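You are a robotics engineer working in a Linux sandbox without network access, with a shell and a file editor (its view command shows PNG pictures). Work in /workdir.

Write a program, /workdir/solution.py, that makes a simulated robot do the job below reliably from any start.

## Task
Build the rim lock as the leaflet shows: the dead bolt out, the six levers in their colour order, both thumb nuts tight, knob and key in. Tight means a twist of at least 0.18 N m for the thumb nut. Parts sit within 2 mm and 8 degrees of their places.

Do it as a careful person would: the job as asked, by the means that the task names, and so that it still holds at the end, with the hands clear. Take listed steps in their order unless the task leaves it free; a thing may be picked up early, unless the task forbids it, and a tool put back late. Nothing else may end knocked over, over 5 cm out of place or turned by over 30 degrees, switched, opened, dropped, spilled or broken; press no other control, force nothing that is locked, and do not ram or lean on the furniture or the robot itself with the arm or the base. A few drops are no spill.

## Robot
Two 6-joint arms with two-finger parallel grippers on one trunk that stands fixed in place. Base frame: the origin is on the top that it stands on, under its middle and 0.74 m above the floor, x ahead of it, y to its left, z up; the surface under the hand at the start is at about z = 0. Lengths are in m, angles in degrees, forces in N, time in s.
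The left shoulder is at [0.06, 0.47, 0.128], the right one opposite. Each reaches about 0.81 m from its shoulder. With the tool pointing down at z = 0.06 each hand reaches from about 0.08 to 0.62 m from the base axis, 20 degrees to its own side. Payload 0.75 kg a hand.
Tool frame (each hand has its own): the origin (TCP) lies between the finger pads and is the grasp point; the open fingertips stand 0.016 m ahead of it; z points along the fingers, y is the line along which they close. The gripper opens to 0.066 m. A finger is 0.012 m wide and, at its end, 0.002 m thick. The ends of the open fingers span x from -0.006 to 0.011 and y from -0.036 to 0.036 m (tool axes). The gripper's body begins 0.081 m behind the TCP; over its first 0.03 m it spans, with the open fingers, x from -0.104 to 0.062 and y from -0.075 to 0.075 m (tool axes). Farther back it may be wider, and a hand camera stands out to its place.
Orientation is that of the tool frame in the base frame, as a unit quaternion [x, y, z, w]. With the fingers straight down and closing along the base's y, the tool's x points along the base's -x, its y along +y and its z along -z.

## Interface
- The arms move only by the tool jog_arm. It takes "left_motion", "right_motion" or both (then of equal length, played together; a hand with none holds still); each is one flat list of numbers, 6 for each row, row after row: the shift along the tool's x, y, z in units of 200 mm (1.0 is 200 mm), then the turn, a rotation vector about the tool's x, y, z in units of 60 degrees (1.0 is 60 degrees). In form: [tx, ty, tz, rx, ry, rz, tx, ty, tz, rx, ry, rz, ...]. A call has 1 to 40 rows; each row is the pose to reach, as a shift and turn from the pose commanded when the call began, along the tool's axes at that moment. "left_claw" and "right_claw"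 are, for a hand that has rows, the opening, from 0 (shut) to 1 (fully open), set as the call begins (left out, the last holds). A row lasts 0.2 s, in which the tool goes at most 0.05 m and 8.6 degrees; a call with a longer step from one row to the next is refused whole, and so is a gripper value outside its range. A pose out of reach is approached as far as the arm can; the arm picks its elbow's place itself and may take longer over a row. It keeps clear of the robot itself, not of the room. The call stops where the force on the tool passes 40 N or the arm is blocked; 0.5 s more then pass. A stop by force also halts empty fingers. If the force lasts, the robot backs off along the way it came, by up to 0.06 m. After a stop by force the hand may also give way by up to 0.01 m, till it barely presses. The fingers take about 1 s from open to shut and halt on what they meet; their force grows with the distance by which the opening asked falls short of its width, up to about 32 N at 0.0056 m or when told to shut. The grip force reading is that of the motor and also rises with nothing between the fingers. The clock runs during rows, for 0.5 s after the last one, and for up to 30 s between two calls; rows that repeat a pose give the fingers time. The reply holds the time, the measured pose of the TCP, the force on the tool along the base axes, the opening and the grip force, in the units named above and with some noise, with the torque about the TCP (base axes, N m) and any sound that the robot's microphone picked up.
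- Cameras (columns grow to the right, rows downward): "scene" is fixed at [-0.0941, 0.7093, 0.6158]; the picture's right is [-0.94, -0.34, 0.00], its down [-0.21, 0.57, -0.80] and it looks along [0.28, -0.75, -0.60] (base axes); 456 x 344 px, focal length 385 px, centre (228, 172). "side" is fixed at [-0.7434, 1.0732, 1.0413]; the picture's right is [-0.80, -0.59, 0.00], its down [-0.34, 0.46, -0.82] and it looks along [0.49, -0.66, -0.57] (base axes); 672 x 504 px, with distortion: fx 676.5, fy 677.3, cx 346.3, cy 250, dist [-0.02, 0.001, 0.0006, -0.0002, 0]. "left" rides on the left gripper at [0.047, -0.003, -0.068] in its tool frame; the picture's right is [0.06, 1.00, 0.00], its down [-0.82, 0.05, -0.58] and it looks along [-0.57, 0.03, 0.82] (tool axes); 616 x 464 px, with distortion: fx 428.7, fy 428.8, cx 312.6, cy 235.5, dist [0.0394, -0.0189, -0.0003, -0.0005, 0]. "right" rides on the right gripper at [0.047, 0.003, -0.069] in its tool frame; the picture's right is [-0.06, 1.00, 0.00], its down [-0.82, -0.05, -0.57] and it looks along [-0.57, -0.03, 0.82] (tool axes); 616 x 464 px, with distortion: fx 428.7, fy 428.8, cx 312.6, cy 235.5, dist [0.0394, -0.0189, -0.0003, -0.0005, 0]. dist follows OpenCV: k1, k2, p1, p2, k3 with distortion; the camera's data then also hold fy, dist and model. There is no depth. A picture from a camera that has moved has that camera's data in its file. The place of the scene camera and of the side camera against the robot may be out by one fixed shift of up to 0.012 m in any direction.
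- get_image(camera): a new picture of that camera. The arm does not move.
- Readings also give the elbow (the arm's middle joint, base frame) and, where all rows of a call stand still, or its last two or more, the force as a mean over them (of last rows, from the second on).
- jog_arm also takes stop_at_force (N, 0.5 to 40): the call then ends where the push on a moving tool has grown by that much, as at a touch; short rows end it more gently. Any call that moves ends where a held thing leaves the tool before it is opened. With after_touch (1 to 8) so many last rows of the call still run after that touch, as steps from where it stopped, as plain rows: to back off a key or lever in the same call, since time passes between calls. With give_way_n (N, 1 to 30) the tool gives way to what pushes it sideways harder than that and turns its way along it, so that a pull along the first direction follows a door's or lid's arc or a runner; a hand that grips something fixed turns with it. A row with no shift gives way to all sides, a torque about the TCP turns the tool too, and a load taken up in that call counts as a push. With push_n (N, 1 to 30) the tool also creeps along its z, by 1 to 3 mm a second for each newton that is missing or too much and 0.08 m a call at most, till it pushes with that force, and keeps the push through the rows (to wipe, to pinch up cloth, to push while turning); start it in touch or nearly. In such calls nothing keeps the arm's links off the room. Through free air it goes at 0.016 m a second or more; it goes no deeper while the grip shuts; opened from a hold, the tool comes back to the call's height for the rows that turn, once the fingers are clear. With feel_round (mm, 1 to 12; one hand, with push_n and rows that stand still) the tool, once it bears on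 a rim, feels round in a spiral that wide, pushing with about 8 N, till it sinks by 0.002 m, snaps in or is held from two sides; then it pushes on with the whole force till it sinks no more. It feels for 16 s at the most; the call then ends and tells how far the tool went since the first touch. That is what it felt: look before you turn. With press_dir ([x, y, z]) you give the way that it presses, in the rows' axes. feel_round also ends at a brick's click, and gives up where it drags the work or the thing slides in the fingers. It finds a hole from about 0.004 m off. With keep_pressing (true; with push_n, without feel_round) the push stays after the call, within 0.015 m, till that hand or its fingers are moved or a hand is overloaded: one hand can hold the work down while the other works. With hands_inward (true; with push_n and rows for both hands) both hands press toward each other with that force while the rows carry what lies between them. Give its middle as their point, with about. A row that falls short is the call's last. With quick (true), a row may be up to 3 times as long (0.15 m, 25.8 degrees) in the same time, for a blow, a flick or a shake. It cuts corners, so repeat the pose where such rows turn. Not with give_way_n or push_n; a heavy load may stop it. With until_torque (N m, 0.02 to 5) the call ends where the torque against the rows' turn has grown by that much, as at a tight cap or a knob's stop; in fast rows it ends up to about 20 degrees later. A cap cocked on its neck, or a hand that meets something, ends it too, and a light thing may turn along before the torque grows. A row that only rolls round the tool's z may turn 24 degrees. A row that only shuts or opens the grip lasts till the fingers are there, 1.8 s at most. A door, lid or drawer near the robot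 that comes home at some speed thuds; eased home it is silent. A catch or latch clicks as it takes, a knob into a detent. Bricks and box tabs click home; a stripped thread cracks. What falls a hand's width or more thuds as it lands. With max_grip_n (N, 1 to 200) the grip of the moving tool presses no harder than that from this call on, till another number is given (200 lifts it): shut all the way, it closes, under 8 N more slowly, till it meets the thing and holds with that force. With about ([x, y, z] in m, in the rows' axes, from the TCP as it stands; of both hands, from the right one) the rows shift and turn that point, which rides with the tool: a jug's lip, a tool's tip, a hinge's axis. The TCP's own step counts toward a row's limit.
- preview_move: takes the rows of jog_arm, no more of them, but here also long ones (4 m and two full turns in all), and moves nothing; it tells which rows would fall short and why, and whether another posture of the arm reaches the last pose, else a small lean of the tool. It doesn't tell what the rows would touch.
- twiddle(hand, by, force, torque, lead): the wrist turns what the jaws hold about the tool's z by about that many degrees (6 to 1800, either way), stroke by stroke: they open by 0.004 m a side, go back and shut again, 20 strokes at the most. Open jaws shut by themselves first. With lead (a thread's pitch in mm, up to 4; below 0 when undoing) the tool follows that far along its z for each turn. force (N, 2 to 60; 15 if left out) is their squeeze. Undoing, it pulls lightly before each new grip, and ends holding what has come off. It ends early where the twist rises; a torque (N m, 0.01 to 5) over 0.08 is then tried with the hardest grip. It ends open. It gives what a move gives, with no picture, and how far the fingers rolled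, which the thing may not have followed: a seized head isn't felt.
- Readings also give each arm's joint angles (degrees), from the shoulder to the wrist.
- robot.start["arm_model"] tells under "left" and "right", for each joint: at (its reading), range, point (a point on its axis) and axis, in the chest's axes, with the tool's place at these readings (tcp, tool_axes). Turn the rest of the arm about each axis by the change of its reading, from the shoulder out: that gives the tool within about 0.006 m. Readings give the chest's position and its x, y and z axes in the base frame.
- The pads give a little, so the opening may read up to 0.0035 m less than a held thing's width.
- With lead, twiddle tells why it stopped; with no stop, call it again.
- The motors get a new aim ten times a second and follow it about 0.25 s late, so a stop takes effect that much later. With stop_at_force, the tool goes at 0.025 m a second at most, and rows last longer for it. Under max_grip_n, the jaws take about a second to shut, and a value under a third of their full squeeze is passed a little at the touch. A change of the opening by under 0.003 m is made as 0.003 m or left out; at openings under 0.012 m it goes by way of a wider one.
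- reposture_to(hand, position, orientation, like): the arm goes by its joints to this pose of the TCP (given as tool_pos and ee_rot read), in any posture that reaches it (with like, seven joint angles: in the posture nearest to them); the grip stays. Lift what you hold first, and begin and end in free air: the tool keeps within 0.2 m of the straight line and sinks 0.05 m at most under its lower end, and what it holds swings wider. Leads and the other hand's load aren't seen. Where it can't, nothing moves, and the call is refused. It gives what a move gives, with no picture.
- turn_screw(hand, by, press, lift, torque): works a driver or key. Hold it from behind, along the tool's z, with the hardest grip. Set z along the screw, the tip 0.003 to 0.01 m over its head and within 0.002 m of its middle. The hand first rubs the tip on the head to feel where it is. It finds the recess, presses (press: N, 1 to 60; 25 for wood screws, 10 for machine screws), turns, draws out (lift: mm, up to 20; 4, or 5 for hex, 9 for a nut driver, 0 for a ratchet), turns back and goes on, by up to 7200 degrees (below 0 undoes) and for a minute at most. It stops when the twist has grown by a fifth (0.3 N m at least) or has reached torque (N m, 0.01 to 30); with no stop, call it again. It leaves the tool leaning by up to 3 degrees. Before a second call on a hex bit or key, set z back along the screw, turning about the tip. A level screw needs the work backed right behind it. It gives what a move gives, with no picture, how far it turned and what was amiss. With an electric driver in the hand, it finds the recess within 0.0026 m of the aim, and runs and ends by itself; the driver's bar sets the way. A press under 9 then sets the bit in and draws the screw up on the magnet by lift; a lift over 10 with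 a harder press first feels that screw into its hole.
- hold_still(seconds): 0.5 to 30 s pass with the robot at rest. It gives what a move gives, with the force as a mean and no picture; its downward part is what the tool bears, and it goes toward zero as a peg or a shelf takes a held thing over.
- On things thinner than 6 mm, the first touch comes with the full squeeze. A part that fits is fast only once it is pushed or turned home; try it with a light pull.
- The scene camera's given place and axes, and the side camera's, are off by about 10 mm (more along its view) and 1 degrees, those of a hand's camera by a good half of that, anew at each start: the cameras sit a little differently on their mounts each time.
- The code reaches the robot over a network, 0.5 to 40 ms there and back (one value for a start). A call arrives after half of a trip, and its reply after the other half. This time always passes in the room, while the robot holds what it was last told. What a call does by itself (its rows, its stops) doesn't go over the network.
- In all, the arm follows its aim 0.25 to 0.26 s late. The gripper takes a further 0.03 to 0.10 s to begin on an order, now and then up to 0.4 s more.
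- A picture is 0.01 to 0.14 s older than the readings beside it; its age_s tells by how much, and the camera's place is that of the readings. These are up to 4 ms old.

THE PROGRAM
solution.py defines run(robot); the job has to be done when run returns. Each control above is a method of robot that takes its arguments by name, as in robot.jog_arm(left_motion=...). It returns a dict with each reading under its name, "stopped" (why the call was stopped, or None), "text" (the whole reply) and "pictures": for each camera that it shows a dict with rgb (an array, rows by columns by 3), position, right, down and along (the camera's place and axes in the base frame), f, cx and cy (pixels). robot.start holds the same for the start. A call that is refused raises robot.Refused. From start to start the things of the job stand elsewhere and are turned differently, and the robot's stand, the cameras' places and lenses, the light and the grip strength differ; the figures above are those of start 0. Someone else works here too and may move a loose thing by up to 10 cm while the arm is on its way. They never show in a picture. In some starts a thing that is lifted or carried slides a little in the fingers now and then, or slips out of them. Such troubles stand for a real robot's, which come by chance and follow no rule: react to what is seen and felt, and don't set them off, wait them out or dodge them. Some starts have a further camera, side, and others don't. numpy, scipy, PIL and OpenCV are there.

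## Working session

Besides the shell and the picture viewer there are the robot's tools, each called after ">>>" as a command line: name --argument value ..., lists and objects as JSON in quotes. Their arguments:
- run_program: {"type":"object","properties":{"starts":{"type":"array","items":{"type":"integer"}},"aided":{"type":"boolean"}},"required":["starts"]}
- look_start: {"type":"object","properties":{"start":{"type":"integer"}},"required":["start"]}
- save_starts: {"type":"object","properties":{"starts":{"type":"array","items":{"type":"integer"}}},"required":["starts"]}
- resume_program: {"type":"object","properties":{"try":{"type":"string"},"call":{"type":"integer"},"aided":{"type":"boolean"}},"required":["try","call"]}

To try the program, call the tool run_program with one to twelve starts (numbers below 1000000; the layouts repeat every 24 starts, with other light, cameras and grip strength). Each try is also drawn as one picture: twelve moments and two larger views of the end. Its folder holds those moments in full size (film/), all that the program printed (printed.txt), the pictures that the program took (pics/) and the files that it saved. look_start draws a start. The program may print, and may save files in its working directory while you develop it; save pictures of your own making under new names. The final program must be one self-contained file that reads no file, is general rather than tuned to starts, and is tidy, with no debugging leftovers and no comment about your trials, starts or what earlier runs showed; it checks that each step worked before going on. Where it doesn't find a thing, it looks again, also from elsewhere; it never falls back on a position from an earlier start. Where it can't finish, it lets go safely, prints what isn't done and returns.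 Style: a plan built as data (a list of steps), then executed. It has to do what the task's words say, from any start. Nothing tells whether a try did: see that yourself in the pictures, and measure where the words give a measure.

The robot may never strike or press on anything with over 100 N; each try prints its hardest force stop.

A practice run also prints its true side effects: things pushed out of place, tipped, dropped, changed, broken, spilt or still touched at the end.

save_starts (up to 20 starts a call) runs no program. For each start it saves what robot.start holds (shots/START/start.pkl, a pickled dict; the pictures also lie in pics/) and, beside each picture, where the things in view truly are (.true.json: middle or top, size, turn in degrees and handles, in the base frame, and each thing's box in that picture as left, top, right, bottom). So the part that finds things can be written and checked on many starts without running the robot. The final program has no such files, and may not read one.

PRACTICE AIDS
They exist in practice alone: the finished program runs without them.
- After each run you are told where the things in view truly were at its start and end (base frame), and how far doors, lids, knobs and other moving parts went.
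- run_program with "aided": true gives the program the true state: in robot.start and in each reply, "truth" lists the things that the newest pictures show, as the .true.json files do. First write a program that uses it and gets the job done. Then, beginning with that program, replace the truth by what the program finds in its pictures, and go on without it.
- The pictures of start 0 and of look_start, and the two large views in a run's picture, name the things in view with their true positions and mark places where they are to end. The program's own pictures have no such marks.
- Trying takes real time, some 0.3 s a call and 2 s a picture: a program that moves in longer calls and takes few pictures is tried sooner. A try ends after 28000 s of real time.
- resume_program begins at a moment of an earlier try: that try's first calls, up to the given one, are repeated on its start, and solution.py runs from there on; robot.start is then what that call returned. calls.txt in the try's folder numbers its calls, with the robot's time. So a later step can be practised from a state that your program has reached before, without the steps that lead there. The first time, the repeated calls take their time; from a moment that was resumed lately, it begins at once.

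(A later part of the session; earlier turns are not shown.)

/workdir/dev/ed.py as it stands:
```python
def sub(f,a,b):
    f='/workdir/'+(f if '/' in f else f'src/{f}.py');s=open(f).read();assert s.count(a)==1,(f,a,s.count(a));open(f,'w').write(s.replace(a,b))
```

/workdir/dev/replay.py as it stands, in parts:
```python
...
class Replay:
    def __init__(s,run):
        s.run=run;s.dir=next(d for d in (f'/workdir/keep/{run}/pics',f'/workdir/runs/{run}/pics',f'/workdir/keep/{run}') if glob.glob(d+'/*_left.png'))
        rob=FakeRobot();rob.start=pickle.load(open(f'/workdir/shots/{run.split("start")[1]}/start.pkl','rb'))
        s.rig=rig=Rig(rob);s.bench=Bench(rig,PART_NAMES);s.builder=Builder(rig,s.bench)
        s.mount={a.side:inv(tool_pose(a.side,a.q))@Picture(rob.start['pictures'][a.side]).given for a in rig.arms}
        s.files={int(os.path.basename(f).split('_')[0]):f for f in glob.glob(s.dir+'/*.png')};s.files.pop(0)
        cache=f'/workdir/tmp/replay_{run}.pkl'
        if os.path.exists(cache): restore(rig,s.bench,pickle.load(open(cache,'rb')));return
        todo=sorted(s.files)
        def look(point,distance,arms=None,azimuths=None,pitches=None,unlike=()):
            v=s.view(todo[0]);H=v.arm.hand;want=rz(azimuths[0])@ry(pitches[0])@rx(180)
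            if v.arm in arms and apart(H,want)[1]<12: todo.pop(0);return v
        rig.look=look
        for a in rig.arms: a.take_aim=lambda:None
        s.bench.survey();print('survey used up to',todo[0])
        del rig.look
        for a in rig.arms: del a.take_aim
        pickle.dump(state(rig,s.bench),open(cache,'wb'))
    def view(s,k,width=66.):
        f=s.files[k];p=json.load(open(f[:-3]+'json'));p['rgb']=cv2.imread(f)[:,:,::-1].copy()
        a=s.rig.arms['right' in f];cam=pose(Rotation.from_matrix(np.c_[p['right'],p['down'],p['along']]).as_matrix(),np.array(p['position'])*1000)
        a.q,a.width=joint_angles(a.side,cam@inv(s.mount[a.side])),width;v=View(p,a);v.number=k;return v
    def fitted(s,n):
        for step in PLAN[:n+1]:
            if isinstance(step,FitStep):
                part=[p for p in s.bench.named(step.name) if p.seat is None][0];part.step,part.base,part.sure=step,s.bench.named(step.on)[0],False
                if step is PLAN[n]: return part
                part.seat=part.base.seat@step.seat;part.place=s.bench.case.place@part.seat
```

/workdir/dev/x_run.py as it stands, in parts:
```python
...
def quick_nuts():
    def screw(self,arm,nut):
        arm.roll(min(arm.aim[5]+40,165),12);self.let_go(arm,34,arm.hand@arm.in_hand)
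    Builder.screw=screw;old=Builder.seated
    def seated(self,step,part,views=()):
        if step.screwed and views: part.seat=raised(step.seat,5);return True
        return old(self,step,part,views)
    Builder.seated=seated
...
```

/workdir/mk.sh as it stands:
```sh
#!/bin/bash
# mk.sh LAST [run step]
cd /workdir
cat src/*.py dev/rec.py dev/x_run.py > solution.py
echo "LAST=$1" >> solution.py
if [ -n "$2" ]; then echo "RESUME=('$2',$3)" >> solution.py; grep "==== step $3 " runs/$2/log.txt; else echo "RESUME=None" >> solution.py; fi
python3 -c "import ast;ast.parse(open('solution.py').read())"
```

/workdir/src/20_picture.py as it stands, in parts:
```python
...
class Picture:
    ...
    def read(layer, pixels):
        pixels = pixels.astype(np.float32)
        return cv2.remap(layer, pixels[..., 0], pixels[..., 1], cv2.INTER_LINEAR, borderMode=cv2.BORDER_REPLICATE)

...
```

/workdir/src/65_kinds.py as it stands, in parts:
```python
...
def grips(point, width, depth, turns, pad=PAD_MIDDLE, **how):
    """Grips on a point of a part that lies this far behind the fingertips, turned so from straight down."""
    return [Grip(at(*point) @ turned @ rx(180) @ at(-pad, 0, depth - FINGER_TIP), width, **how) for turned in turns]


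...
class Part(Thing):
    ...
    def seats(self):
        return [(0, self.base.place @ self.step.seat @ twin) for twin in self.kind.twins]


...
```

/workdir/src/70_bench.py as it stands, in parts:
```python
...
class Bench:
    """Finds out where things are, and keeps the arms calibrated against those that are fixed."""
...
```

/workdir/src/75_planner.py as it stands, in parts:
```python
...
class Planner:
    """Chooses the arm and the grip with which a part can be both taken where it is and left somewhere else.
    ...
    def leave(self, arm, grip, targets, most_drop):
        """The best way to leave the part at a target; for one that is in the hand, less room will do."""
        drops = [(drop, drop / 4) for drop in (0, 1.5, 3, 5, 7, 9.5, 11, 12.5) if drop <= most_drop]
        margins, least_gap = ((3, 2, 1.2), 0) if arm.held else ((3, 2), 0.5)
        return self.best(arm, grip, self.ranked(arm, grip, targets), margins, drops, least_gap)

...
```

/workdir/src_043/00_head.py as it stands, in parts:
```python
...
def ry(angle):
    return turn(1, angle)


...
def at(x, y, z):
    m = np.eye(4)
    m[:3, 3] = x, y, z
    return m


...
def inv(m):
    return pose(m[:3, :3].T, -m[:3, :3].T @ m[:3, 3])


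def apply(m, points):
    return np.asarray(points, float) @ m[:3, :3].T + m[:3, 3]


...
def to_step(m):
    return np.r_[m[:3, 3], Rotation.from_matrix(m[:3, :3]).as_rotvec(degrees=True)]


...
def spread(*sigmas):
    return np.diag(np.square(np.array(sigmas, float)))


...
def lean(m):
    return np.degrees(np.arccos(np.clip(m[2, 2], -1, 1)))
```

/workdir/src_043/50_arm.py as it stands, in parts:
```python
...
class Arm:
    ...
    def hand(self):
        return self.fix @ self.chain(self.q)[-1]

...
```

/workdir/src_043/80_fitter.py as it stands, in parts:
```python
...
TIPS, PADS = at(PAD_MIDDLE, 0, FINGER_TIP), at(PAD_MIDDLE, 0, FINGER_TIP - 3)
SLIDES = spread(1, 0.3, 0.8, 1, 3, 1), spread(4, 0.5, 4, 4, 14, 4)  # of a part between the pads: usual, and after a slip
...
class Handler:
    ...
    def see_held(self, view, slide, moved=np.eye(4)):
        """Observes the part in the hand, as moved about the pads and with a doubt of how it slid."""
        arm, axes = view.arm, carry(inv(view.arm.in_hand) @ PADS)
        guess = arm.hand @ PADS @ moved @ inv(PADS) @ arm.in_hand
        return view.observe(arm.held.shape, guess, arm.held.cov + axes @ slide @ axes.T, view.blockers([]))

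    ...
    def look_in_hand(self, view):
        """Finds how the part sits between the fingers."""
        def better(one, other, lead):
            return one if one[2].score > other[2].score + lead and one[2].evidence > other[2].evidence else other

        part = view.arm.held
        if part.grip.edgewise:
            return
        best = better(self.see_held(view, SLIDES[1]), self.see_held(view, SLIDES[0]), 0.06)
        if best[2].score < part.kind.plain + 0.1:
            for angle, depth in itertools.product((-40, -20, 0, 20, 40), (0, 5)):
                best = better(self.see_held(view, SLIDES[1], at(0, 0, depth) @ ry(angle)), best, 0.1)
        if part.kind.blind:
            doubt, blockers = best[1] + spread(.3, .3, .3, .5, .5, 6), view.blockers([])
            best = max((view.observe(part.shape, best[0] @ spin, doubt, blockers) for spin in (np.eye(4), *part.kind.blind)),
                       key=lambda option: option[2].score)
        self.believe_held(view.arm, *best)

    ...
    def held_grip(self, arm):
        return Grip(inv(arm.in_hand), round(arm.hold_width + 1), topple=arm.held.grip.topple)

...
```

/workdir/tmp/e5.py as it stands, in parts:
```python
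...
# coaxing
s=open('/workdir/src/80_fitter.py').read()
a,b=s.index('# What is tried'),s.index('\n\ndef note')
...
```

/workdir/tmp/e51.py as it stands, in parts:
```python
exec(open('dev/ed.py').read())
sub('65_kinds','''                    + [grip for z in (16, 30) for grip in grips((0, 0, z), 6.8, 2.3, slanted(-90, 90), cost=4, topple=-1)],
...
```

View /workdir/tmp/a.png

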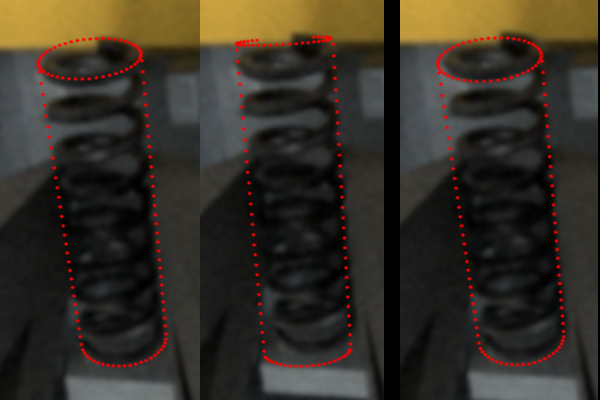

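```bash
cd /workdir && cat > tmp/t50.py <<'EOF'
exec(open('/workdir/dev/replay.py').read())
L=[]
def note(*w): L.append(w)
R=Replay('043_start2015');part=R.fitted(12)
v=R.view(425,20.0);print(to_step(v.arm.hand),180-lean(v.arm.hand),v.arm.hand[2,:3])
for w in 6.5,7.5,8.5:
  v=R.view(433,w);arm=v.arm;ims=[];print(arm.hand[2,:3])
  for g in part.kind.grips[:3]:
    arm.held,arm.in_hand,arm.hold_width=part,inv(g.place),w;part.cov,part.grip=spread(.3,.3,.3,.5,.5,.5),g
    R.builder.look_in_hand(v);hg=R.builder.held_grip(arm)
    lv=Planner(R.rig,R.bench,part).leave(arm,hg,part.seats(),5.5);print(w,g.pitch,round(hg.pitch),round(L[-1][1],2),L[-1][3],lv and (round(lv.cost,1),lv.opening,lv.short))
arm.in_hand=inv(part.kind.grips[0].place);part.cov=spread(.3,.3,.3,.5,.5,.5)
for angle, depth in itertools.product((-40, -20, 0, 20, 40), (0, 5)):
    p,c,f=R.builder.see_held(v, SLIDES[1], at(0, 0, depth) @ ry(angle));print(angle,depth,round(f.score,2),f.count,to_step(inv(PADS) @ inv(arm.hand) @ p @ inv(arm.in_hand) @ PADS))
EOF
python3 tmp/t50.py; grep -h -A12 "step 12 " runs/04[01]*/log.txt runs/03[6-9]*/log.txt 2>/dev/null | grep "in hand" | cut -c1-110
```

```text
[  27.4  -312.9    65.23 -126.12  128.37    0.68] 0.43515428719362603 [-0.01  0.   -1.  ]
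[ 0.03 -0.21 -0.98]
6.5 -0.0 4 0.53 [-0.04 -0.09  0.1  -0.5   4.16 -0.23] (np.float64(0.3), 14, 0)
6.5 -12.0 -13 0.56 [ 0.23 -0.63 -0.2  -0.1  -1.11  0.76] (np.float64(1.7), 14, 3)
6.5 12.0 9 0.53 [ 0.51  0.06  0.19  0.   -2.72  0.09] (np.float64(0.6), 14, 0)
[ 0.03 -0.21 -0.98]
7.5 -0.0 4 0.55 [ 0.02 -0.11  0.08 -0.68  4.19 -0.14] (np.float64(0.3), 14, 0)
7.5 -12.0 -13 0.53 [ 0.23 -0.63 -0.2  -0.07 -1.25  0.71] (np.float64(1.7), 14, 3)
7.5 12.0 5 0.57 [-0.08 -0.43 -0.35  1.1  -6.52  0.25] (np.float64(0.5), 14, 0)
[ 0.03 -0.21 -0.98]
8.5 -0.0 -25 0.56 [ -5.47  -0.74  -2.23  -0.12 -25.03   1.61] (np.float64(5.7), 14, 5)
8.5 -12.0 -20 0.56 [-1.16  1.01  3.01 -0.69 -8.3   2.26] (np.float64(2.8), 16, 5)
8.5 12.0 5 0.55 [-0.02 -0.64 -0.69  1.68 -6.75  0.74] (np.float64(0.9), 14, 0)
-40 0 0.54 54 [ -3.2    0.29  -0.23  -1.4  -37.09   5.41]
-40 5 0.51 60 [ -2.33  -1.85  -3.3    1.06 -41.68   2.34]
-20 0 0.48 81 [  0.99  -0.39  -1.16   0.43 -16.21  -0.34]
-20 5 0.52 57 [ -4.04  -0.06   3.31  -0.53 -37.74   6.37]
0 0 0.56 58 [ -5.47  -0.74  -2.23  -0.12 -25.03   1.61]
0 5 0.48 87 [-4.51 -1.7  -0.41  1.7   1.42  5.41]
20 0 0.46 80 [ 0.97 -0.74 -1.17  1.77 23.66  2.93]
20 5 0.49 76 [-4.69 -0.65  2.16  0.49 10.9   0.55]
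40 0 0.48 50 [-4.26 -0.26 -2.78  0.72 39.28  2.29]
40 5 0.47 53 [-6.47  0.12  1.89  1.66 36.73  5.37]
[382 p67] in hand 0.47 82 [-0.3  -0.21 -0.1   0.03 -2.01  0.01]
[386 p62] in hand 0.55 78 [-0.34  0.15 -0.03  0.02 -2.61  1.33]
[350 p63] in hand 0.55 79 [ 0.26 -0.28  0.18  0.04  1.97 -0.21]
[345 p63] in hand 0.46 79 [ 0.09  0.01  0.06 -0.01  1.94 -0.38]
[345 p65] in hand 0.49 80 [ 0.64 -0.03  0.21  0.05 -3.47  0.35]
[386 p67] in hand 0.44 81 [-0.21  0.72  0.28 -0.18 -1.02 -1.57]
[335 p63] in hand 0.51 80 [ 0.37 -0.02  0.16  0.02  2.73  0.82]
[329 p64] in hand 0.51 80 [ 0.05 -0.2  -0.04  0.05  7.88  0.24]
[331 p65] in hand 0.52 79 [-0.61 -0.5  -0.11  0.62 -3.41  2.63]
[457 p81] in hand 0.51 79 [-0.57 -0.12 -0.22  0.03  0.97 -0.35]
[336 p63] in hand 0.42 79 [-0.89 -0.25 -0.3   0.05 -0.12  1.43]
[492 p112] in hand 0.45 80 [ 0.2  -0.1   0.08  0.03  1.46 -0.8 ]
[408 p67] in hand 0.5 56 [ -0.29  -0.49   0.43   0.4  -11.05   1.83]
[410 p68] in hand 0.6 58 [ 2.43 -0.05 -0.12 -0.17  0.63 -0.52]
[409 p74] in hand 0.54 81 [ 0.44 -0.35  0.11  0.04  0.67  0.55]
```

```bash
cd /workdir && cat > tmp/e52.py <<'EOF'
exec(open('dev/ed.py').read())
sub('80_fitter','''self.see_held(view, SLIDES[0]), 0.06)''','''self.see_held(view, SLIDES[0]), 0.13 if part.kind.coiled else 0.06)''')
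EOF
python3 tmp/e52.py; ls tmp/*.py | wc -l; grep -l "survey()" tmp/*.py; ls shots | tr '\n' ' '; ls runs | tail -30 | tr '\n' ' '; ls keep; for r in runs/04[0-3]_*; do echo $r $(ls $r/pics 2>/dev/null| wc -l); done
```

```text
107
0 1 10 1000 1001 1002 1003 1004 1005 1006 1007 1008 1009 1010 1011 1012 1013 1014 1015 1016 1017 1018 1019 1020 1021 1022 1023 1024 1025 1026 1027 1028 1029 1030 1031 1032 1033 1034 1035 1036 1037 1038 1039 1040 1041 1042 1043 1044 1045 1046 1047 1048 1049 1050 1051 1052 1053 1054 1055 1056 1057 1058 1059 1060 1061 1062 1063 1064 1065 1066 1067 1068 1069 1070 1071 1072 1073 1074 1075 1076 1077 1078 11 12 13 14 15 16 17 18 19 2 20 2010 2015 21 22 23 3 4 5 6 63 7 8 9 036_start1053 036_start1072 036_start63 036_start66 037_start1072 038_start1072 039_start1003 039_start1004 039_start1016 039_start1020 039_start1021 039_start1049 039_start1072 039_start66 040_start2000 040_start2004 040_start2008 040_start2009 040_start2011 040_start2012 041_start1031 041_start2004 041_start2008 041_start2012 042_start2008 043_start2001 043_start2005 043_start2010 043_start2014 043_start2015 038_start1072
039_start1004
039_start1016
039_start1049
039_start66
040_start2004
040_start2012
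043_start2010
043_start2015
solution_040.py
solution_043.py
runs/040_start2000 254
runs/040_start2004 344
runs/040_start2008 260
runs/040_start2009 234
runs/040_start2011 238
runs/040_start2012 284
runs/041_start1031 174
runs/041_start2004 166
runs/041_start2008 224
runs/041_start2012 178
runs/042_start2008 66
runs/043_start2001 252
runs/043_start2005 254
runs/043_start2010 500
runs/043_start2014 236
runs/043_start2015 236
```

```bash
cd /workdir && cat dev/data.py dev/sm.py; sed -n 1,100p src/40_models.py
```

```text
exec(open('/workdir/dev/lib.py').read())
_D={}
def run11(s):
    if s not in _D: _D[s]=pickle.load(open(f'/workdir/runs/011_start{s}/pics.pkl','rb'))
    return _D[s]
def raw(p,gain=None):
    im=p['rgb'][:,:,::-1].astype(float)
    if gain is None: gain=min(3,235/np.percentile(im,99))
    return np.clip(im*gain,0,255).astype(np.uint8)
def crop(p,c,half,scale=3,gain=None):
    pic=Picture(p);u=pic.project(apply(inv(p['cam']),np.array(c,float)))
    h=half*pic.focal[0]/np.linalg.norm(p['cam'][:3,3]-c)
    s=scale
    M=np.array([[s/(2*h),0,-(u[0]-h)*s/(2*h)],[0,s/(2*h),-(u[1]-h)*s/(2*h)]])
    im=cv2.warpAffine(p['rgb'][:,:,::-1].copy(),M,(s,s),flags=cv2.INTER_CUBIC).astype(float)
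    if gain is None: gain=min(3,235/np.percentile(im,99))
    return np.clip(im*gain,0,255).astype(np.uint8)
def truth(s):
    T={}
    for p in run11(s)['pics']:
        for t in p['truth'] or []:
            L=T.setdefault(t['name'],[]);c=np.array(t['centre'])*1000
            if all(np.linalg.norm(c-o['c'])>8 for o in L): L.append(dict(t,c=c))
    return T
def aimed(p,T):
    L=T[p['tag']];cam=p['cam']
    return min(L,key=lambda t:np.linalg.norm(t['c']-cam[:3,3]))
def views_of(s,idx,place,shape,extra=(),reach=24,cov=spread(3,3,3,1.5,1.5,1.5)):
    V=[]
    for i in idx:
        p=run11(s)['pics'][i];pic=Picture(p);bl=[(fingers_bulk(p['width']),inv(p['Y']),1.5)]+[(sh,inv(p['cam'])@M,m) for sh,M,m in extra]
        M=inv(p['cam'])@place
        c=[pic.fit(shape,m,cov,bl,reach=8) for _,m in pic.slide(shape,M,reach,bl,3)]
        if not c: continue
        f=max(c,key=lambda f:f.score);V.append([pic,f.place,bl,p])
    return V
def show(V,sh,name='tmp/a.png',cols=4,w=450,h=330):
    cv2.imwrite(name,fitmont([overlay(v[0],[(sh,v[1])],4,'auto',blockers=v[2]) for v in V],cols,w,h))
def worlds(V,ref):
    for v in V: print(to_step(inv(ref)@v[3]['cam']@v[1]).round(1))
def learn_world(make,par,sets,fixed=(),widths=(5,4,3,2,1.4,1,1,.8,.8),sig=3.,level=.3,reach=24,extra=()):
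    """sets: (start, indices, world place); one pose per set, small corrections per view"""
    par=dict(par);p0=dict(par);names=[k for k in par if k not in fixed];n=len(names)
    W=[M.copy() for _,_,M in sets];V=[]
    for k,(s,idx,M) in enumerate(sets):
        for v in views_of(s,idx,M,make(par),reach=reach,extra=extra,cov=spread(2,2,2,1,1,1)):
            V.append(v+[k,v[3]['cam']])
    cs=np.array([.4,.4,.4,.15,.15,.15])
    for width in widths:
        sh=make(par);alt=[make({**par,k:par[k]+.01}) for k in names]
        N=n+6*len(W)+6*len(V);H=np.zeros((N,N));g=np.zeros(N);sc=[]
        H[:n,:n]=np.eye(n)/sig**2;g[:n]=[(p0[k]-par[k])/sig**2 for k in names]
        for k,M in enumerate(W):
            w=np.array([20,20,20,level,level,10.])**-2 if lean(sets[k][2])%180<1 or lean(sets[k][2])>179 else np.array([20,20,20,10,10,10.])**-2
            a=n+6*k;H[a:a+6,a:a+6]+=np.diag(w);g[a:a+6]-=w*to_step(inv(sets[k][2])@M)
        for j,v in enumerate(V):
            pic,M,bl,p,k,cam=v
            i,a=pic.visible(sh,M,bl);b0=n+6*len(W)+6*j
            e=to_step(inv(W[k])@cam@M);A=np.zeros((6,N));A[:,b0:b0+6]=np.eye(6);A[:,n+6*k:n+6*k+6]=-np.eye(6)
            C=carry(inv(M));I=np.linalg.inv(C@np.diag(cs**2)@C.T);H+=A.T@I@A;g-=A.T@I@e
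            if len(i)<8: sc.append(0);continue
            X,px,nr=pic.outline(sh,M,i,a);off,sure=pic.edges_near(px,nr,2.5*width+1)
            Wt=sure/(1+(off/width)**2)**2;b=Wt.argmax(1);r=np.arange(len(i));w=Wt[r,b]/(0.25+0.03*np.bincount(i)[i]);o=off[r,b]
            sc.append(np.mean(sure[r,b]*np.exp(-.5*(o/.9)**2)))
            J=np.zeros((len(i),N));J[:,b0:b0+6]=pic.rates(M,X,nr)
            for c,s in enumerate(alt): J[:,c]=np.sum((pic.project(apply(M,s.points(i,a)))-px)*nr,1)/.01
            H+=J.T@(J*w[:,None]);g+=J.T@(w*o)
        d=np.linalg.solve(H,g)
        for k,x in zip(names,d): par[k]+=x
        for k in range(len(W)): W[k]=W[k]@from_step(d[n+6*k:n+6*k+6])
        for j,v in enumerate(V): v[1]=v[1]@from_step(d[n+6*len(W)+6*j:][:6])
    sd=np.sqrt(np.diag(np.linalg.inv(H)))
    print(' '.join(f'{k}={par[k]:.2f}'+(f'(±{s:.1f})' if s>.15 else '') for k,s in zip(names,sd)));print('scores',np.round(sc,2))
    for M,(s,_,M0) in zip(W,sets): print(' set',s,(M[:3,3]-M0[:3,3]).round(1),to_step(inv(M0)@M)[3:].round(1))
    return par,V,W
class FakeRobot:
    class Refused(Exception): pass
    def __init__(s,start=0): s.start=pickle.load(open(f'/workdir/shots/{start}/start.pkl','rb'))
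def load(run,s):
    """a rig and its views as recorded"""
    D=pickle.load(open(glob.glob(f'/workdir/runs/{run:03d}_start{s}/pics.pkl')[0],'rb'));rig=Rig(FakeRobot());views=[]
    for a in rig.arms: a.__dict__.update(D['arms'][a.side])
    for k,p in enumerate(D['pics']):
        a=rig.arms[p['side']=='right'];a.q,a.width=p['q'],p['width'];v=View(p,a);v.number=k;v.shot=p;views.append(v)
    return rig,views,D
def truth_of(D):
    T={}
    for p in D['pics']:
        for t in p['truth'] or []:
            L=T.setdefault(t['name'],[]);c=np.array(t['centre'])*1000
            if all(np.linalg.norm(c-o['c'])>8 for o in L): L.append(dict(t,c=c))
    return T
NAMES=['dead bolt']+[c+' lever' for c in LEVER_TINTS]+['key bush','packing washer','latch','latch spring','follower','cover','thumb nut','thumb nut','key','knob']
TRUE={'thumb nut':'thumb nut','key bush':'key bush','follower':'knob follower','knob':'door knob'}
def bench13(s):
    rig,V,D=load(13,s);n=[v.arm.side for v in V].index('right');S=V[:9]+V[n:n+9];B=Bench(rig,NAMES);P=pickle.load(open(f'/workdir/tmp/bench{s}.pkl','rb'))
    for i,t in enumerate(rig.things): t.place=P['things'][i]
    for a,o,g in zip(rig.arms,P['off'],P['grey']): a.offsets=o;B.grey[a]=g
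    return B,S,V,D

class load:
    """pictures of a run: load('022_start0')[k]"""
    def __init__(s,name):
        s.dir=sorted(glob.glob(f'/workdir/runs/{name}*'),key=len)[0];s.D=pickle.load(open(s.dir+'/pics.pkl','rb'));s.pics=s.D['pics']
        s.files=sorted([f for f in glob.glob(s.dir+'/pics/*.png') or glob.glob(s.dir.replace('/runs/','/keep/')+'/*.png')],key=lambda f:int(os.path.basename(f).split('_')[0]))
        s.files=[f for f in s.files if not os.path.basename(f).startswith('000_')]
    def __getitem__(s,k):
        p=s.pics[k]
        if p['rgb'] is None:
            for f in s.files:
                if f.endswith(p['side']+'.png') and np.allclose(json.load(open(f[:-3]+'json'))['position'],p['position'],atol=2e-5) and abs(json.load(open(f[:-3]+'json')).get('age_s',0)-p['age_s'])<1e-6:
                    p['rgb']=cv2.imread(f)[:,:,::-1].copy();break
        return p
class FakeRobot:
    Refused=Exception
    def __init__(s): s.start=pickle.load(open('/workdir/shots/0/start.pkl','rb'))
def world(run,k):
    """rig, bench and builder as they were before step k"""
    exec(open('/workdir/dev/x_run.py').read().split('def state')[1].join(['def state','']).split('def _picture')[0],globals());globals()['CALLS']=[0]
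    rig=Rig(FakeRobot());bench=Bench(rig,PART_NAMES);restore(rig,bench,pickle.load(open(f'/workdir/runs/{run}/state{k}.pkl','rb')))
    for t in rig.things:
        if t.place is not None: t.place=from_step(to_step(t.place))
    return rig,bench,Builder(rig,bench)
class OldView(View):
    def __init__(s,p,rig):
        Picture.__init__(s,p);s.arm=rig.arms[p['side']=='right'];s.q=p['q'];s.width=round(p['width'],1);s.fix=np.eye(4);s._cam=p['cam']
    @property
    def camera(s): return s.fix@s._cam
# sm.py RUN [start...] : one line per step
import sys,glob,re
for d in sorted(glob.glob(f'/workdir/runs/{sys.argv[1]}_start*'),key=lambda d:int(d.split('start')[-1])):
    if len(sys.argv)>2 and d.split('start')[-1] not in sys.argv[2:]: continue
    try: L=open(d+'/log.txt').read()
    except OSError: print(d,'no log');continue
    parts=L.split('==== step ');out=[]
    for p in parts[1:]:
        h=p.split('\n')[0].split();k=h[0]
        if h[1]=='call': out.append('END');continue
        goes=p.count('] over ');st=len(re.findall(r' lower [234]',p));asd=p.count('] aside (');sn=re.findall(r'SNAG (.*)',p)
        out.append(k+(f'g{goes}' if goes>1 else '')+(f's{st}' if st else '')+(f'a{asd}' if asd else '')+''.join(f'<{re.sub("the |[a-z]+ lever ","",x)[:44]}>' for x in sn))
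    tb=L[L.find('Traceback'):].strip().split('\n') if 'Traceback' in L else []
    print(d.split('/')[-1],' '.join(out),'|',(tb[-2][:150] if len(tb)>1 else ''),re.sub(r'\.\d+','',L.strip().split('\n')[-1])[:80])
# ---------------------------------------------------------------- the robot's shapes

@functools.lru_cache(maxsize=None)
def fingers_shape(width):
    shape = Shape()
    for sign in (1, -1):
        def side(points):
            return (np.array(points, float) + [0, width / 2, 0]) * [1, sign, 1]
        root = [(16.38, 4.49, -25), (16.78, 19.81, -25), (-16.09, 19.81, -25), (-16.09, 3.94, -25)]
        tip = [(8.55, 0, 16.42), (8.55, 1.51, 16.49), (-1.36, 1.51, 16.3), (-1.36, -0.11, 16.3)]
        finger = Shape().loft(side([root, tip])[:, ::sign], solid=False)
        finger.edges = finger.edges[finger.edges[:, :2, 2].max(axis=1) > -25]
        shape.add(finger.mark(side([(6.83, 4.2, -25), (2.25, 1.78, -1.1), (-6.32, 4.13, -25)]), (0, -sign, 0)))
    return shape


@functools.lru_cache(maxsize=None)
def fingers_bulk(width, cuts=(0, 61)):
    """Both fingers and their carriages; each finger is cut in pieces at these distances from its tip."""
    shape = Shape()
    for sign in (1, -1):
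        rings = [[(x, y, FINGER_TIP - s) for x in (-1.4 - 0.36 * s, 8.6 + 0.2 * s) for y in (0.1 * s, 1.5 + 0.446 * s)]
                 for s in cuts]
        pieces = [a + b for a, b in zip(rings, rings[1:])] + [list(itertools.product((-26, 26), (5, 33), (-30, -81)))]
        shape.corners += [(np.array(piece) + [0, width / 2, 0]) * [1, sign, 1] for piece in pieces]
    return shape


@functools.lru_cache(maxsize=None)
def hand_bulk(width):
    """The fingers as they are, and the rail, the two cameras and the wrist with a margin."""
    shape = Shape().add(fingers_bulk(width, (0, 4, 9, 16, 26, 40, 61)))
    shape.corners.append(np.array([(a * x, b * y, z) for x, y, back in ((27, 78, -100), (39, 36, -118))
                                   for a, b, z in itertools.product((-1, 1), (-1, 1), (back, -77))], float))
    shape.bulk(30, 68, -16, 16, -96, -64).prism(circle(0, 0, 44, 12), -230, -112)
    shape.corners.append(np.array([(x, y, z) for x, z in ((-112, -88), (-122, -115), (-70, -145), (-35, -140), (-35, -105))
                                   for y in (-32, 32)], float))
    return shape


@functools.lru_cache(maxsize=None)
def pole_bulk(foot=0, rest=0):
    """The robot's leaning pole, with these margins round its foot and round the rest."""
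    shape = Shape().rod(0, 0, 52 + foot, 0, 38)
    for rings in ((0, 38, 45), (-5, 102, 33)), ((0, 90, 23), (-190, 700, 23)):
        shape.loft([np.c_[circle(x, 0, radius + rest, 12), np.full(12, z)] for x, z, radius in rings])
    return shape


def stand_bulk():
    """The table top, the pole and the bases of the arms."""
    shape = Shape().add(pole_bulk()).bulk(-900, 900, -900, 900, -50, 0)
    for x, y, _ in SHOULDER.values():
        shape.rod(x, y, 102, 0, 10).rod(x, y, 66, 0, 78).rod(x, y, 54, 78, 200).bulk(x - 210, x, y - 50, y + 50, 0, 62)
    return shape


# ---------------------------------------------------------------- the shapes of the lock and its boards

def jig_shape():
    """The plate and the brackets between which the case lies with a little play, in the case's axes."""
    s = Shape().prism(rectangle(-92.1, 92.1, -58.1, 58.1, 2), -32, PLATE)
    for a, b in itertools.product((-1, 1), repeat=2):
        s.prism(circle(82 * a, 47 * b, 4.33, 6, 30), PLATE, -22.3, solid=False)
        end = 40 if a == b == 1 else 30
        bracket = np.array([(69.1, 53.1), (45.9, 53.1), (45.9, 46.3), (62.3, 46.3), (62.3, end), (69.1, end)])
        s.prism((bracket * [a, b])[::a * b], PLATE, -16.6, solid=False)
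        s.bulk(46 * a, 69 * a, 46.4 * b, 53 * b, PLATE, -16.7).bulk(62.4 * a, 69 * a, end * b, 46.4 * b, PLATE, -16.7)
    return s


def case_shape():
    """The case, with the origin in the middle of the top of its walls."""
    s, plate, floor = Shape(), PLATE, FLOOR
    inside = [(62, -17.4), (58.9, -17.4), (58.9, -42.9), (-58.9, -42.9), (-58.9, 42.9), (58.9, 42.9), (58.9, 38.4)]
    s.prism(np.vstack([[(62, 38.4)], rectangle(-62.05, 62.05, -46.05, 46.05, 2.5), inside]), floor, 0, solid=False)
    for x0, x1, y0, y1 in ((-61, 61, 43, 46), (-61, 61, -46, -43), (-62, -59, -43, 43), (59, 62, -43, -17.5),
                           (59, 62, 38.5, 43)):
        s.bulk(x0, x1, y0, y1, plate, 0)
    s.bulk(-61, 62, -45, 45, plate, floor).box(58.9, 62.05, 5.4, 17.65, floor, 0)
    s.mark([(62, -17.4, floor), (62, 5.4, floor)]).mark([(62, 17.65, floor), (62, 38.4, floor)])
    s.mark(np.c_[circle(*FOLLOWER_HOLE, 6.43)[[*range(24), 0]], np.full(25, floor)])
    for stud in STUDS:
        s.rod(*stud, 5.07, floor, 0).lathe(*stud, [(2.22, 0), (2.22, 11), (1.6, 12)])
    s.lathe(*PIVOT, [(2.8, floor), (2.8, -1.2), (1.7, 0)])
    s.rod(*KEY_PIN, 1.57, floor, -4.1).box(-51.15, -47.5, 20.9, 35.1, floor, -3.5)
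    cradle = [(-7.8, floor), (7.8, floor), (7.8, -9.2), (5, -9.2), (5, -14.9), (-5, -14.9), (-5, -9.2), (-7.8, -9.2)]
    for x in (-19.5, -43.05):
        s.prism(np.array(cradle), x - 2.4, x + 2.4, place=at(0, 28, 0) @ rz(90) @ rx(90), solid=False)
        for y0, y1, top in ((20.2, 23, -9.2), (23, 33, -14.9), (33, 35.8, -9.2)):
            s.bulk(x - 2.4, x + 2.4, y0, y1, floor, top)
    return s


def dead_bolt_shape():
    plate = np.array([(22.3, 11), (-59.75, 11), (-59.75, -11), (-16.55, -11), (-14.8, -6.1), (-7.9, -6.1), (-6.3, -11),
                      (22.3, -11)])
    s = Shape().prism(plate, 0, 3, solid=False).bulk(-59.7, 22.3, -6, 11, 0, 3)
    s.edges = s.edges[s.edges[:, :2, 0].min(axis=1) < 22]
    s.prism(rectangle(-52.95, -34.55, -3.1, 3.1, 2), 0, 3, hole=True).box(22.3, 59.75, -10.7, 10.7, 0, 17.5)
```

```bash
cd /workdir && cat > tmp/t51.py <<'EOF'
exec(open('/workdir/dev/replay.py').read())
import time
_a=Bench.search
def search(self,parts,views,hint=None):
    t=time.time();r=_a(self,parts,views,hint)
    print('  ',[(p.name,apply(m.place,p.kind.middle).round().tolist(),round(lean(m.place)),round(float(m.merit),2),int(m.witnesses)) for p,m in r.items()],[p.name for p in parts if p.place is None],round(time.time()-t),flush=True);return r
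Bench.search=search
for run in sys.argv[1:]:
    f=f'/workdir/tmp/replay_{run}.pkl'
    if os.path.exists(f): os.remove(f)
    print(run)
    try: R=Replay(run)
    except Exception as e: print('ERR',repr(e))
EOF
ls runs/039*/pics | wc -l; (python3 tmp/t51.py 043_start2010 041_start1031 039_start1004 > tmp/o1.txt 2>&1 &  python3 tmp/t51.py 043_start2015 039_start1016 039_start1049 > tmp/o2.txt 2>&1; wait); cat tmp/o1.txt tmp/o2.txt
```

```text
791
043_start2010
   [('key bush', [279.0, 19.0, 4.0], 1, 0.88, 14), ('thumb nut', [-24.0, -113.0, 6.0], 1, 0.76, 5), ('follower', [105.0, -58.0, 12.0], 0, 0.72, 15), ('thumb nut', [226.0, -207.0, 7.0], 179, 0.7, 3), ('knob', [342.0, -57.0, 34.0], 0, 0.65, 6)] [] 25
survey used up to 93
041_start1031
   [('thumb nut', [275.0, -37.0, 7.0], 0, 0.82, 14), ('thumb nut', [234.0, -167.0, 7.0], 0, 0.8, 7), ('follower', [237.0, -390.0, 11.0], 1, 0.71, 2), ('knob', [340.0, 56.0, 34.0], 0, 0.68, 6), ('key bush', [324.0, -170.0, 5.0], 86, 0.57, 7)] [] 23
survey used up to 91
039_start1004
   [('thumb nut', [334.0, -372.0, 6.0], 3, 0.78, 2), ('follower', [205.0, -275.0, 24.0], 1, 0.77, 3), ('key bush', [252.0, -375.0, 2.0], 4, 0.75, 2), ('thumb nut', [242.0, -219.0, 12.0], 59, 0.64, 3), ('knob', [-18.0, -293.0, 34.0], 0, 0.57, 2)] [] 21
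survey used up to 91
043_start2015
   [('thumb nut', [275.0, -38.0, 5.0], 1, 0.81, 13), ('thumb nut', [234.0, -167.0, 6.0], 1, 0.8, 5), ('follower', [236.0, -391.0, 11.0], 1, 0.66, 2), ('knob', [341.0, 56.0, 33.0], 0, 0.65, 6), ('key bush', [324.0, -169.0, 6.0], 85, 0.56, 6)] [] 25
survey used up to 93
039_start1016
   [('key bush', [69.0, 16.0, 4.0], 0, 0.87, 11), ('thumb nut', [328.0, 22.0, 6.0], 1, 0.83, 9), ('thumb nut', [343.0, -156.0, 7.0], 0, 0.76, 5), ('knob', [291.0, -316.0, 23.0], 68, 0.55, 3), ('follower', [238.0, -244.0, 14.0], 72, 0.32, 2)] [] 106
survey used up to 89
039_start1049
   [('key bush', [363.0, -70.0, 4.0], 3, 0.89, 7), ('thumb nut', [293.0, -73.0, 6.0], 1, 0.85, 11), ('thumb nut', [394.0, -225.0, 7.0], 0, 0.79, 5), ('knob', [214.0, -307.0, 34.0], 0, 0.72, 4), ('follower', [-30.0, -317.0, 7.0], 91, 0.53, 3)] [] 23
survey used up to 89
```

```bash
cd /workdir && python3 final.py && cp solution.py keep/solution_044pre.py && ./mk.sh 99 && cat >> solution.py <<'EOF'
INJECT={0:.3,2:.1,3:.1,4:.1,5:.1,6:.1,7:.1,8:.5,9:.5,10:.6,12:.9,14:.5,17:.2,18:.3,19:.3,20:.9,21:.6}
quick_nuts()
EOF
```

```text
unused ['_', 'run']
2525 lines; longest 130 over 130: [] over 120: 52
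```

>>> run_program --starts '[1026,1031,1007,1013]' --aided true

```text
start 1026: the program ran to its end; ended at 992 s after 514 calls; force stops 0; side effects: none; picture: runs/045_start1026/film.png
truly, at the start (base frame, m): dead bolt middle [0.058, -0.214, 0.031], turned -90.0 degrees; red-marked lever middle [0.099, 0.198, 0.021], turned -92.0 degrees; white-marked lever middle [0.045, 0.298, 0.021], turned -92.0 degrees; blue-marked lever middle [0.157, 0.196, 0.021], turned -92.0 degrees; black-marked lever middle [0.103, 0.296, 0.021], turned -92.0 degrees; green-marked lever middle [0.041, 0.2, 0.021], turned -92.0 degrees; purple-marked lever middle [0.161, 0.294, 0.021], turned -92.0 degrees; packing washer middle [0.177, -0.31, 0.022], turned -90.0 degrees; key bush middle [0.28, 0.023, 0.005], turned -21.0 degrees; latch bolt middle [0.114, -0.214, 0.029], turned -90.0 degrees; knob follower middle [0.108, -0.057, 0.012], turned 134.0 degrees; latch spring middle [0.059, -0.32, 0.016], turned -180.0 degrees; rim lock cover middle [0.276, 0.184, 0.03], turned -94.0 degrees; door knob middle [0.345, -0.052, 0.034], turned -166.0 degrees; pipe key middle [0.176, -0.243, 0.042], turned -90.0 degrees; thumb nut middle [0.231, -0.204, 0.007], turned -152.0 degrees
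truly, at the end (base frame, m): dead bolt middle [0.176, -0.026, 0.022], turned -89.0 degrees; red-marked lever middle [0.178, 0.004, 0.015], turned -91.0 degrees; white-marked lever middle [0.178, 0.004, 0.018], turned -91.0 degrees; blue-marked lever middle [0.178, 0.005, 0.02], turned -91.0 degrees; black-marked lever middle [0.178, 0.004, 0.022], turned -91.0 degrees; green-marked lever middle [0.179, 0.005, 0.025], turned -88.0 degrees; purple-marked lever middle [0.179, 0.005, 0.027], turned -89.0 degrees; packing washer middle [0.176, 0.025, 0.03], turned -31.0 degrees; key bush middle [0.152, -0.008, 0.016], turned -66.0 degrees; latch bolt middle [0.152, -0.19, 0.021], turned -52.0 degrees; knob follower middle [0.108, -0.057, 0.012], turned 134.0 degrees; latch spring middle [0.06, -0.319, 0.017], turned -180.0 degrees; rim lock cover middle [0.276, 0.184, 0.03], turned -94.0 degrees; door knob middle [0.331, -0.027, 0.013], turned -175.0 degrees; pipe key middle [0.177, -0.243, 0.042], turned -90.0 degrees; thumb nut middle [0.231, -0.204, 0.007], turned -152.0 degrees
key bush: INJECT
packing washer: INJECT
latch: INJECT
latch: there is no way to take the latch
latch: there is no way to take the latch
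latch: there is no way to take the latch
latch: there is no way to take the latch
latch: there is no way to take the latch
latch: there is no way to take the latch
latch: there is no way to take the latch
latch: there is no way to take the latch
latch: there is no way to take the latch
latch: there is no way to take the latch
latch: there is no way to take the latch
latch: there is no way to take the latch
latch: there is no way to take the latch
latch: there is no way to take the latch
latch: there is no way to take the latch
latch: there is no way to take the latch
latch: there is no way to take the latch

start 1031: the program ran to its end; ended at 2826 s after 1359 calls; force stops 0; side effects: none; picture: runs/045_start1031/film.png
truly, at the start (base frame, m): dead bolt middle [0.03, -0.208, 0.031], turned -91.0 degrees; red-marked lever middle [0.084, 0.194, 0.021], turned -103.0 degrees; white-marked lever middle [0.049, 0.303, 0.021], turned -103.0 degrees; blue-marked lever middle [0.14, 0.181, 0.021], turned -103.0 degrees; black-marked lever middle [0.106, 0.29, 0.021], turned -103.0 degrees; green-marked lever middle [0.027, 0.207, 0.021], turned -103.0 degrees; purple-marked lever middle [0.162, 0.276, 0.021], turned -103.0 degrees; packing washer middle [0.147, -0.307, 0.022], turned -91.0 degrees; key bush middle [0.324, -0.168, 0.007], turned 90.0 degrees; latch bolt middle [0.086, -0.21, 0.029], turned -91.0 degrees; knob follower middle [0.239, -0.387, 0.012], turned -12.0 degrees; latch spring middle [0.029, -0.314, 0.016], turned 179.0 degrees; rim lock cover middle [0.295, 0.213, 0.03], turned -83.0 degrees; door knob middle [0.341, 0.056, 0.034], turned 146.0 degrees; pipe key middle [0.147, -0.24, 0.042], turned -91.0 degrees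; thumb nut middle [0.235, -0.166, 0.007], turned 89.0 degrees
truly, at the end (base frame, m): dead bolt middle [0.177, -0.025, 0.022], turned -90.0 degrees; red-marked lever middle [0.18, 0.005, 0.015], turned -90.0 degrees; white-marked lever middle [0.179, 0.005, 0.018], turned -92.0 degrees; blue-marked lever middle [0.179, 0.005, 0.02], turned -91.0 degrees; black-marked lever middle [0.179, 0.005, 0.022], turned -91.0 degrees; green-marked lever middle [0.179, 0.005, 0.025], turned -90.0 degrees; purple-marked lever middle [0.18, 0.005, 0.027], turned -90.0 degrees; packing washer middle [0.177, 0.025, 0.03], turned -64.0 degrees; key bush middle [0.153, -0.008, 0.016], turned -26.0 degrees; latch bolt middle [0.211, -0.039, 0.02], turned -89.0 degrees; latch spring middle [0.211, 0.021, 0.023], turned -179.0 degrees; rim lock cover middle [0.183, -0.009, 0.041], turned -90.0 degrees; door knob middle [0.211, -0.017, 0.048], turned -2.0 degrees; pipe key middle [0.153, -0.007, 0.05], turned -89.0 degrees; thumb nut middle [0.15, 0.039, 0.047], turned 118.0 degrees; thumb nut middle [0.151, -0.056, 0.047], turned 76.0 degrees
dead bolt: INJECT
dead bolt: the fingers did not get to the dead bolt
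dead bolt: the fingers did not get to the dead bolt
dead bolt: the fingers did not get to the dead bolt
dead bolt: the fingers did not get to the dead bolt
dead bolt: the fingers did not get to the dead bolt
dead bolt: the fingers did not get to the dead bolt
key bush: the key bush is not where it was
packing washer: INJECT
latch: INJECT
latch: the arm was stopped: stopped in row 18 (right hand): the held thing left the tool; the commanded pose is now the measured one
latch spring: INJECT
thumb nut: INJECT
key: INJECT
key: the key does not go in
knob: INJECT

start 1007: the program ran to its end; ended at 2464 s after 1021 calls; force stops 0; side effects: none; picture: runs/045_start1007/film.png
truly, at the start (base frame, m): dead bolt middle [0.03, -0.208, 0.031], turned -91.0 degrees; red-marked lever middle [0.084, 0.194, 0.021], turned -103.0 degrees; white-marked lever middle [0.05, 0.303, 0.021], turned -103.0 degrees; blue-marked lever middle [0.14, 0.181, 0.021], turned -103.0 degrees; black-marked lever middle [0.106, 0.29, 0.021], turned -103.0 degrees; green-marked lever middle [0.027, 0.207, 0.021], turned -103.0 degrees; purple-marked lever middle [0.163, 0.276, 0.021], turned -103.0 degrees; packing washer middle [0.146, -0.307, 0.022], turned -91.0 degrees; key bush middle [0.324, -0.168, 0.007], turned 90.0 degrees; latch bolt middle [0.086, -0.21, 0.029], turned -91.0 degrees; knob follower middle [0.238, -0.387, 0.012], turned -13.0 degrees; latch spring middle [0.029, -0.314, 0.016], turned 179.0 degrees; rim lock cover middle [0.295, 0.213, 0.03], turned -83.0 degrees; door knob middle [0.341, 0.056, 0.034], turned 146.0 degrees; pipe key middle [0.147, -0.24, 0.042], turned -91.0 degrees; thumb nut middle [0.235, -0.166, 0.007], turned 89.0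 degrees
truly, at the end (base frame, m): dead bolt middle [0.177, -0.024, 0.022], turned -90.0 degrees; red-marked lever middle [0.18, 0.005, 0.015], turned -87.0 degrees; white-marked lever middle [0.179, 0.006, 0.018], turned -89.0 degrees; blue-marked lever middle [0.179, 0.006, 0.02], turned -88.0 degrees; black-marked lever middle [0.18, 0.006, 0.023], turned -88.0 degrees; green-marked lever middle [0.163, 0.005, 0.023], turned -88.0 degrees; purple-marked lever middle [0.179, 0.006, 0.029], turned -90.0 degrees; packing washer middle [0.146, -0.307, 0.022], turned -91.0 degrees; key bush middle [0.324, -0.168, 0.007], turned 90.0 degrees; latch bolt middle [0.086, -0.21, 0.029], turned -91.0 degrees; knob follower middle [0.238, -0.387, 0.012], turned -13.0 degrees; latch spring middle [0.029, -0.314, 0.017], turned 179.0 degrees; rim lock cover middle [0.295, 0.213, 0.03], turned -83.0 degrees; door knob middle [0.341, 0.056, 0.034], turned 146.0 degrees; pipe key middle [0.147, -0.24, 0.042], turned -91.0 degrees; thumb nut middle [0.235, -0.166, 0.007], turned 89.0 degrees
green lever: INJECT
green lever: there is no way to take the green lever
green lever: there is no way to take the green lever
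green lever: there is no way to take the green lever
green lever: there is no way to take the green lever
green lever: there is no way to take the green lever
green lever: there is no way to take the green lever
green lever: there is no way to take the green lever
green lever: there is no way to take the green lever
green lever: there is no way to take the green lever
green lever: there is no way to take the green lever
green lever: there is no way to take the green lever
green lever: there is no way to take the green lever
green lever: there is no way to take the green lever
green lever: there is no way to take the green lever
green lever: there is no way to take the green lever
green lever: there is no way to take the green lever
green lever: there is no way to take the green lever
purple lever: the purple lever does not sit right
purple lever: the purple lever does not sit right
purple lever: the purple lever does not sit right
purple lever: the arm was stopped: stopped in row 7 (right hand): the held thing left the tool; the commanded pose is now the measured one
purple lever: the purple lever does not sit right
purple lever: the purple lever does not sit right
purple lever: the purple lever does not sit right
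purple lever: the purple lever does not sit right
purple lever: the purple lever does not sit right
purple lever: the purple lever does not sit right
purple lever: the purple lever does not sit right
purple lever: the purple lever does not sit right
purple lever: the purple lever does not sit right
purple lever: the purple lever does not sit right
purple lever: the purple lever does not sit right
purple lever: the purple lever does not sit right
purple lever: the purple lever does not sit right
purple lever: the purple lever does not sit right

start 1013: the program ran to its end; ended at 3004 s after 1465 calls; force stops 2, the hardest at 40 N; side effects: none; picture: runs/045_start1013/film.png
truly, at the start (base frame, m): dead bolt middle [0.042, -0.192, 0.031], turned -101.0 degrees; red-marked lever middle [0.106, 0.196, 0.021], turned -92.0 degrees; white-marked lever middle [0.052, 0.296, 0.021], turned -92.0 degrees; blue-marked lever middle [0.164, 0.194, 0.021], turned -92.0 degrees; black-marked lever middle [0.109, 0.294, 0.021], turned -92.0 degrees; green-marked lever middle [0.048, 0.198, 0.021], turned -92.0 degrees; purple-marked lever middle [0.167, 0.292, 0.021], turned -92.0 degrees; key bush middle [0.386, -0.184, 0.005], turned 87.0 degrees; latch bolt middle [0.096, -0.204, 0.029], turned -101.0 degrees; knob follower middle [0.282, -0.353, 0.024], turned 139.0 degrees; latch spring middle [0.022, -0.297, 0.016], turned 169.0 degrees; rim lock cover middle [0.297, 0.209, 0.03], turned -88.0 degrees; door knob middle [0.338, -0.011, 0.034], turned -155.0 degrees; pipe key middle [0.152, -0.245, 0.042], turned -101.0 degrees; thumb nut middle [0.387, -0.288, 0.007], turned 167.0 degrees; thumb nut middle [0.264, -0.132, 0.007], turned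 -176.0 degrees
truly, at the end (base frame, m): dead bolt middle [0.177, -0.026, 0.022], turned -89.0 degrees; red-marked lever middle [0.18, 0.005, 0.015], turned -87.0 degrees; white-marked lever middle [0.18, 0.005, 0.018], turned -87.0 degrees; blue-marked lever middle [0.18, 0.005, 0.02], turned -87.0 degrees; black-marked lever middle [0.178, 0.005, 0.023], turned -91.0 degrees; green-marked lever middle [0.261, -0.013, 0.001], turned -88.0 degrees; purple-marked lever middle [0.189, -0.008, 0.025], turned -72.0 degrees; key bush middle [0.153, -0.009, 0.016], turned -114.0 degrees; latch bolt middle [0.21, -0.038, 0.02], turned -89.0 degrees; knob follower middle [0.211, -0.014, 0.021], turned -89.0 degrees; rim lock cover middle [0.183, -0.011, 0.041], turned -90.0 degrees; door knob middle [0.211, -0.018, 0.048], turned -179.0 degrees; pipe key middle [0.153, -0.009, 0.05], turned -90.0 degrees; thumb nut middle [0.149, 0.038, 0.047], turned 171.0 degrees; thumb nut middle [0.15, -0.057, 0.047], turned 168.0 degrees; nut board middle [0.259, -0.275, 0.008], turned -92.0 degrees
red lever: the arm was stopped: stopped in row 9 (left hand): the held thing left the tool; the commanded pose is now the measured one
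purple lever: the arm was stopped: stopped in row 8 (left hand): the held thing left the tool; the commanded pose is now the measured one
key bush: INJECT
packing washer: INJECT
latch: INJECT
latch spring: INJECT
latch spring: the fingers did not get to the latch spring
latch spring: the fingers did not get to the latch spring
latch spring: the fingers did not get to the latch spring
latch spring: the arm was stopped: stopped in row 2 (left hand): the force on the tool passed its limit at 40 N (the readings are from after the stop); the commanded pose is now the measured one
latch spring: the fingers did not get to the latch spring
latch spring: the fingers did not get to the latch spring
latch spring: the arm was stopped: stopped in row 3 (left hand): the force on the tool passed its limit at 40 N (the readings are from after the stop); the commanded pose is now the measured one
latch spring: the fingers did not get to the latch spring
latch spring: the fingers did not get to the latch spring
latch spring: the fingers did not get to the latch spring
latch spring: the fingers did not get to the latch spring
latch spring: the fingers did not get to the latch spring
latch spring: the fingers did not get to the latch spring
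latch spring: the fingers did not get to the latch spring
latch spring: the fingers did not get to the latch spring
latch spring: the fingers did not get to the latch spring
latch spring: the latch spring is not where it was
follower: the follower does not sit right
cover: the fingers did not get to the cover
thumb nut: INJECT
thumb nut: the arm was stopped: stopped in row 7 (right hand): the held thing left the tool; the commanded pose is now the measured one
key: INJECT
```

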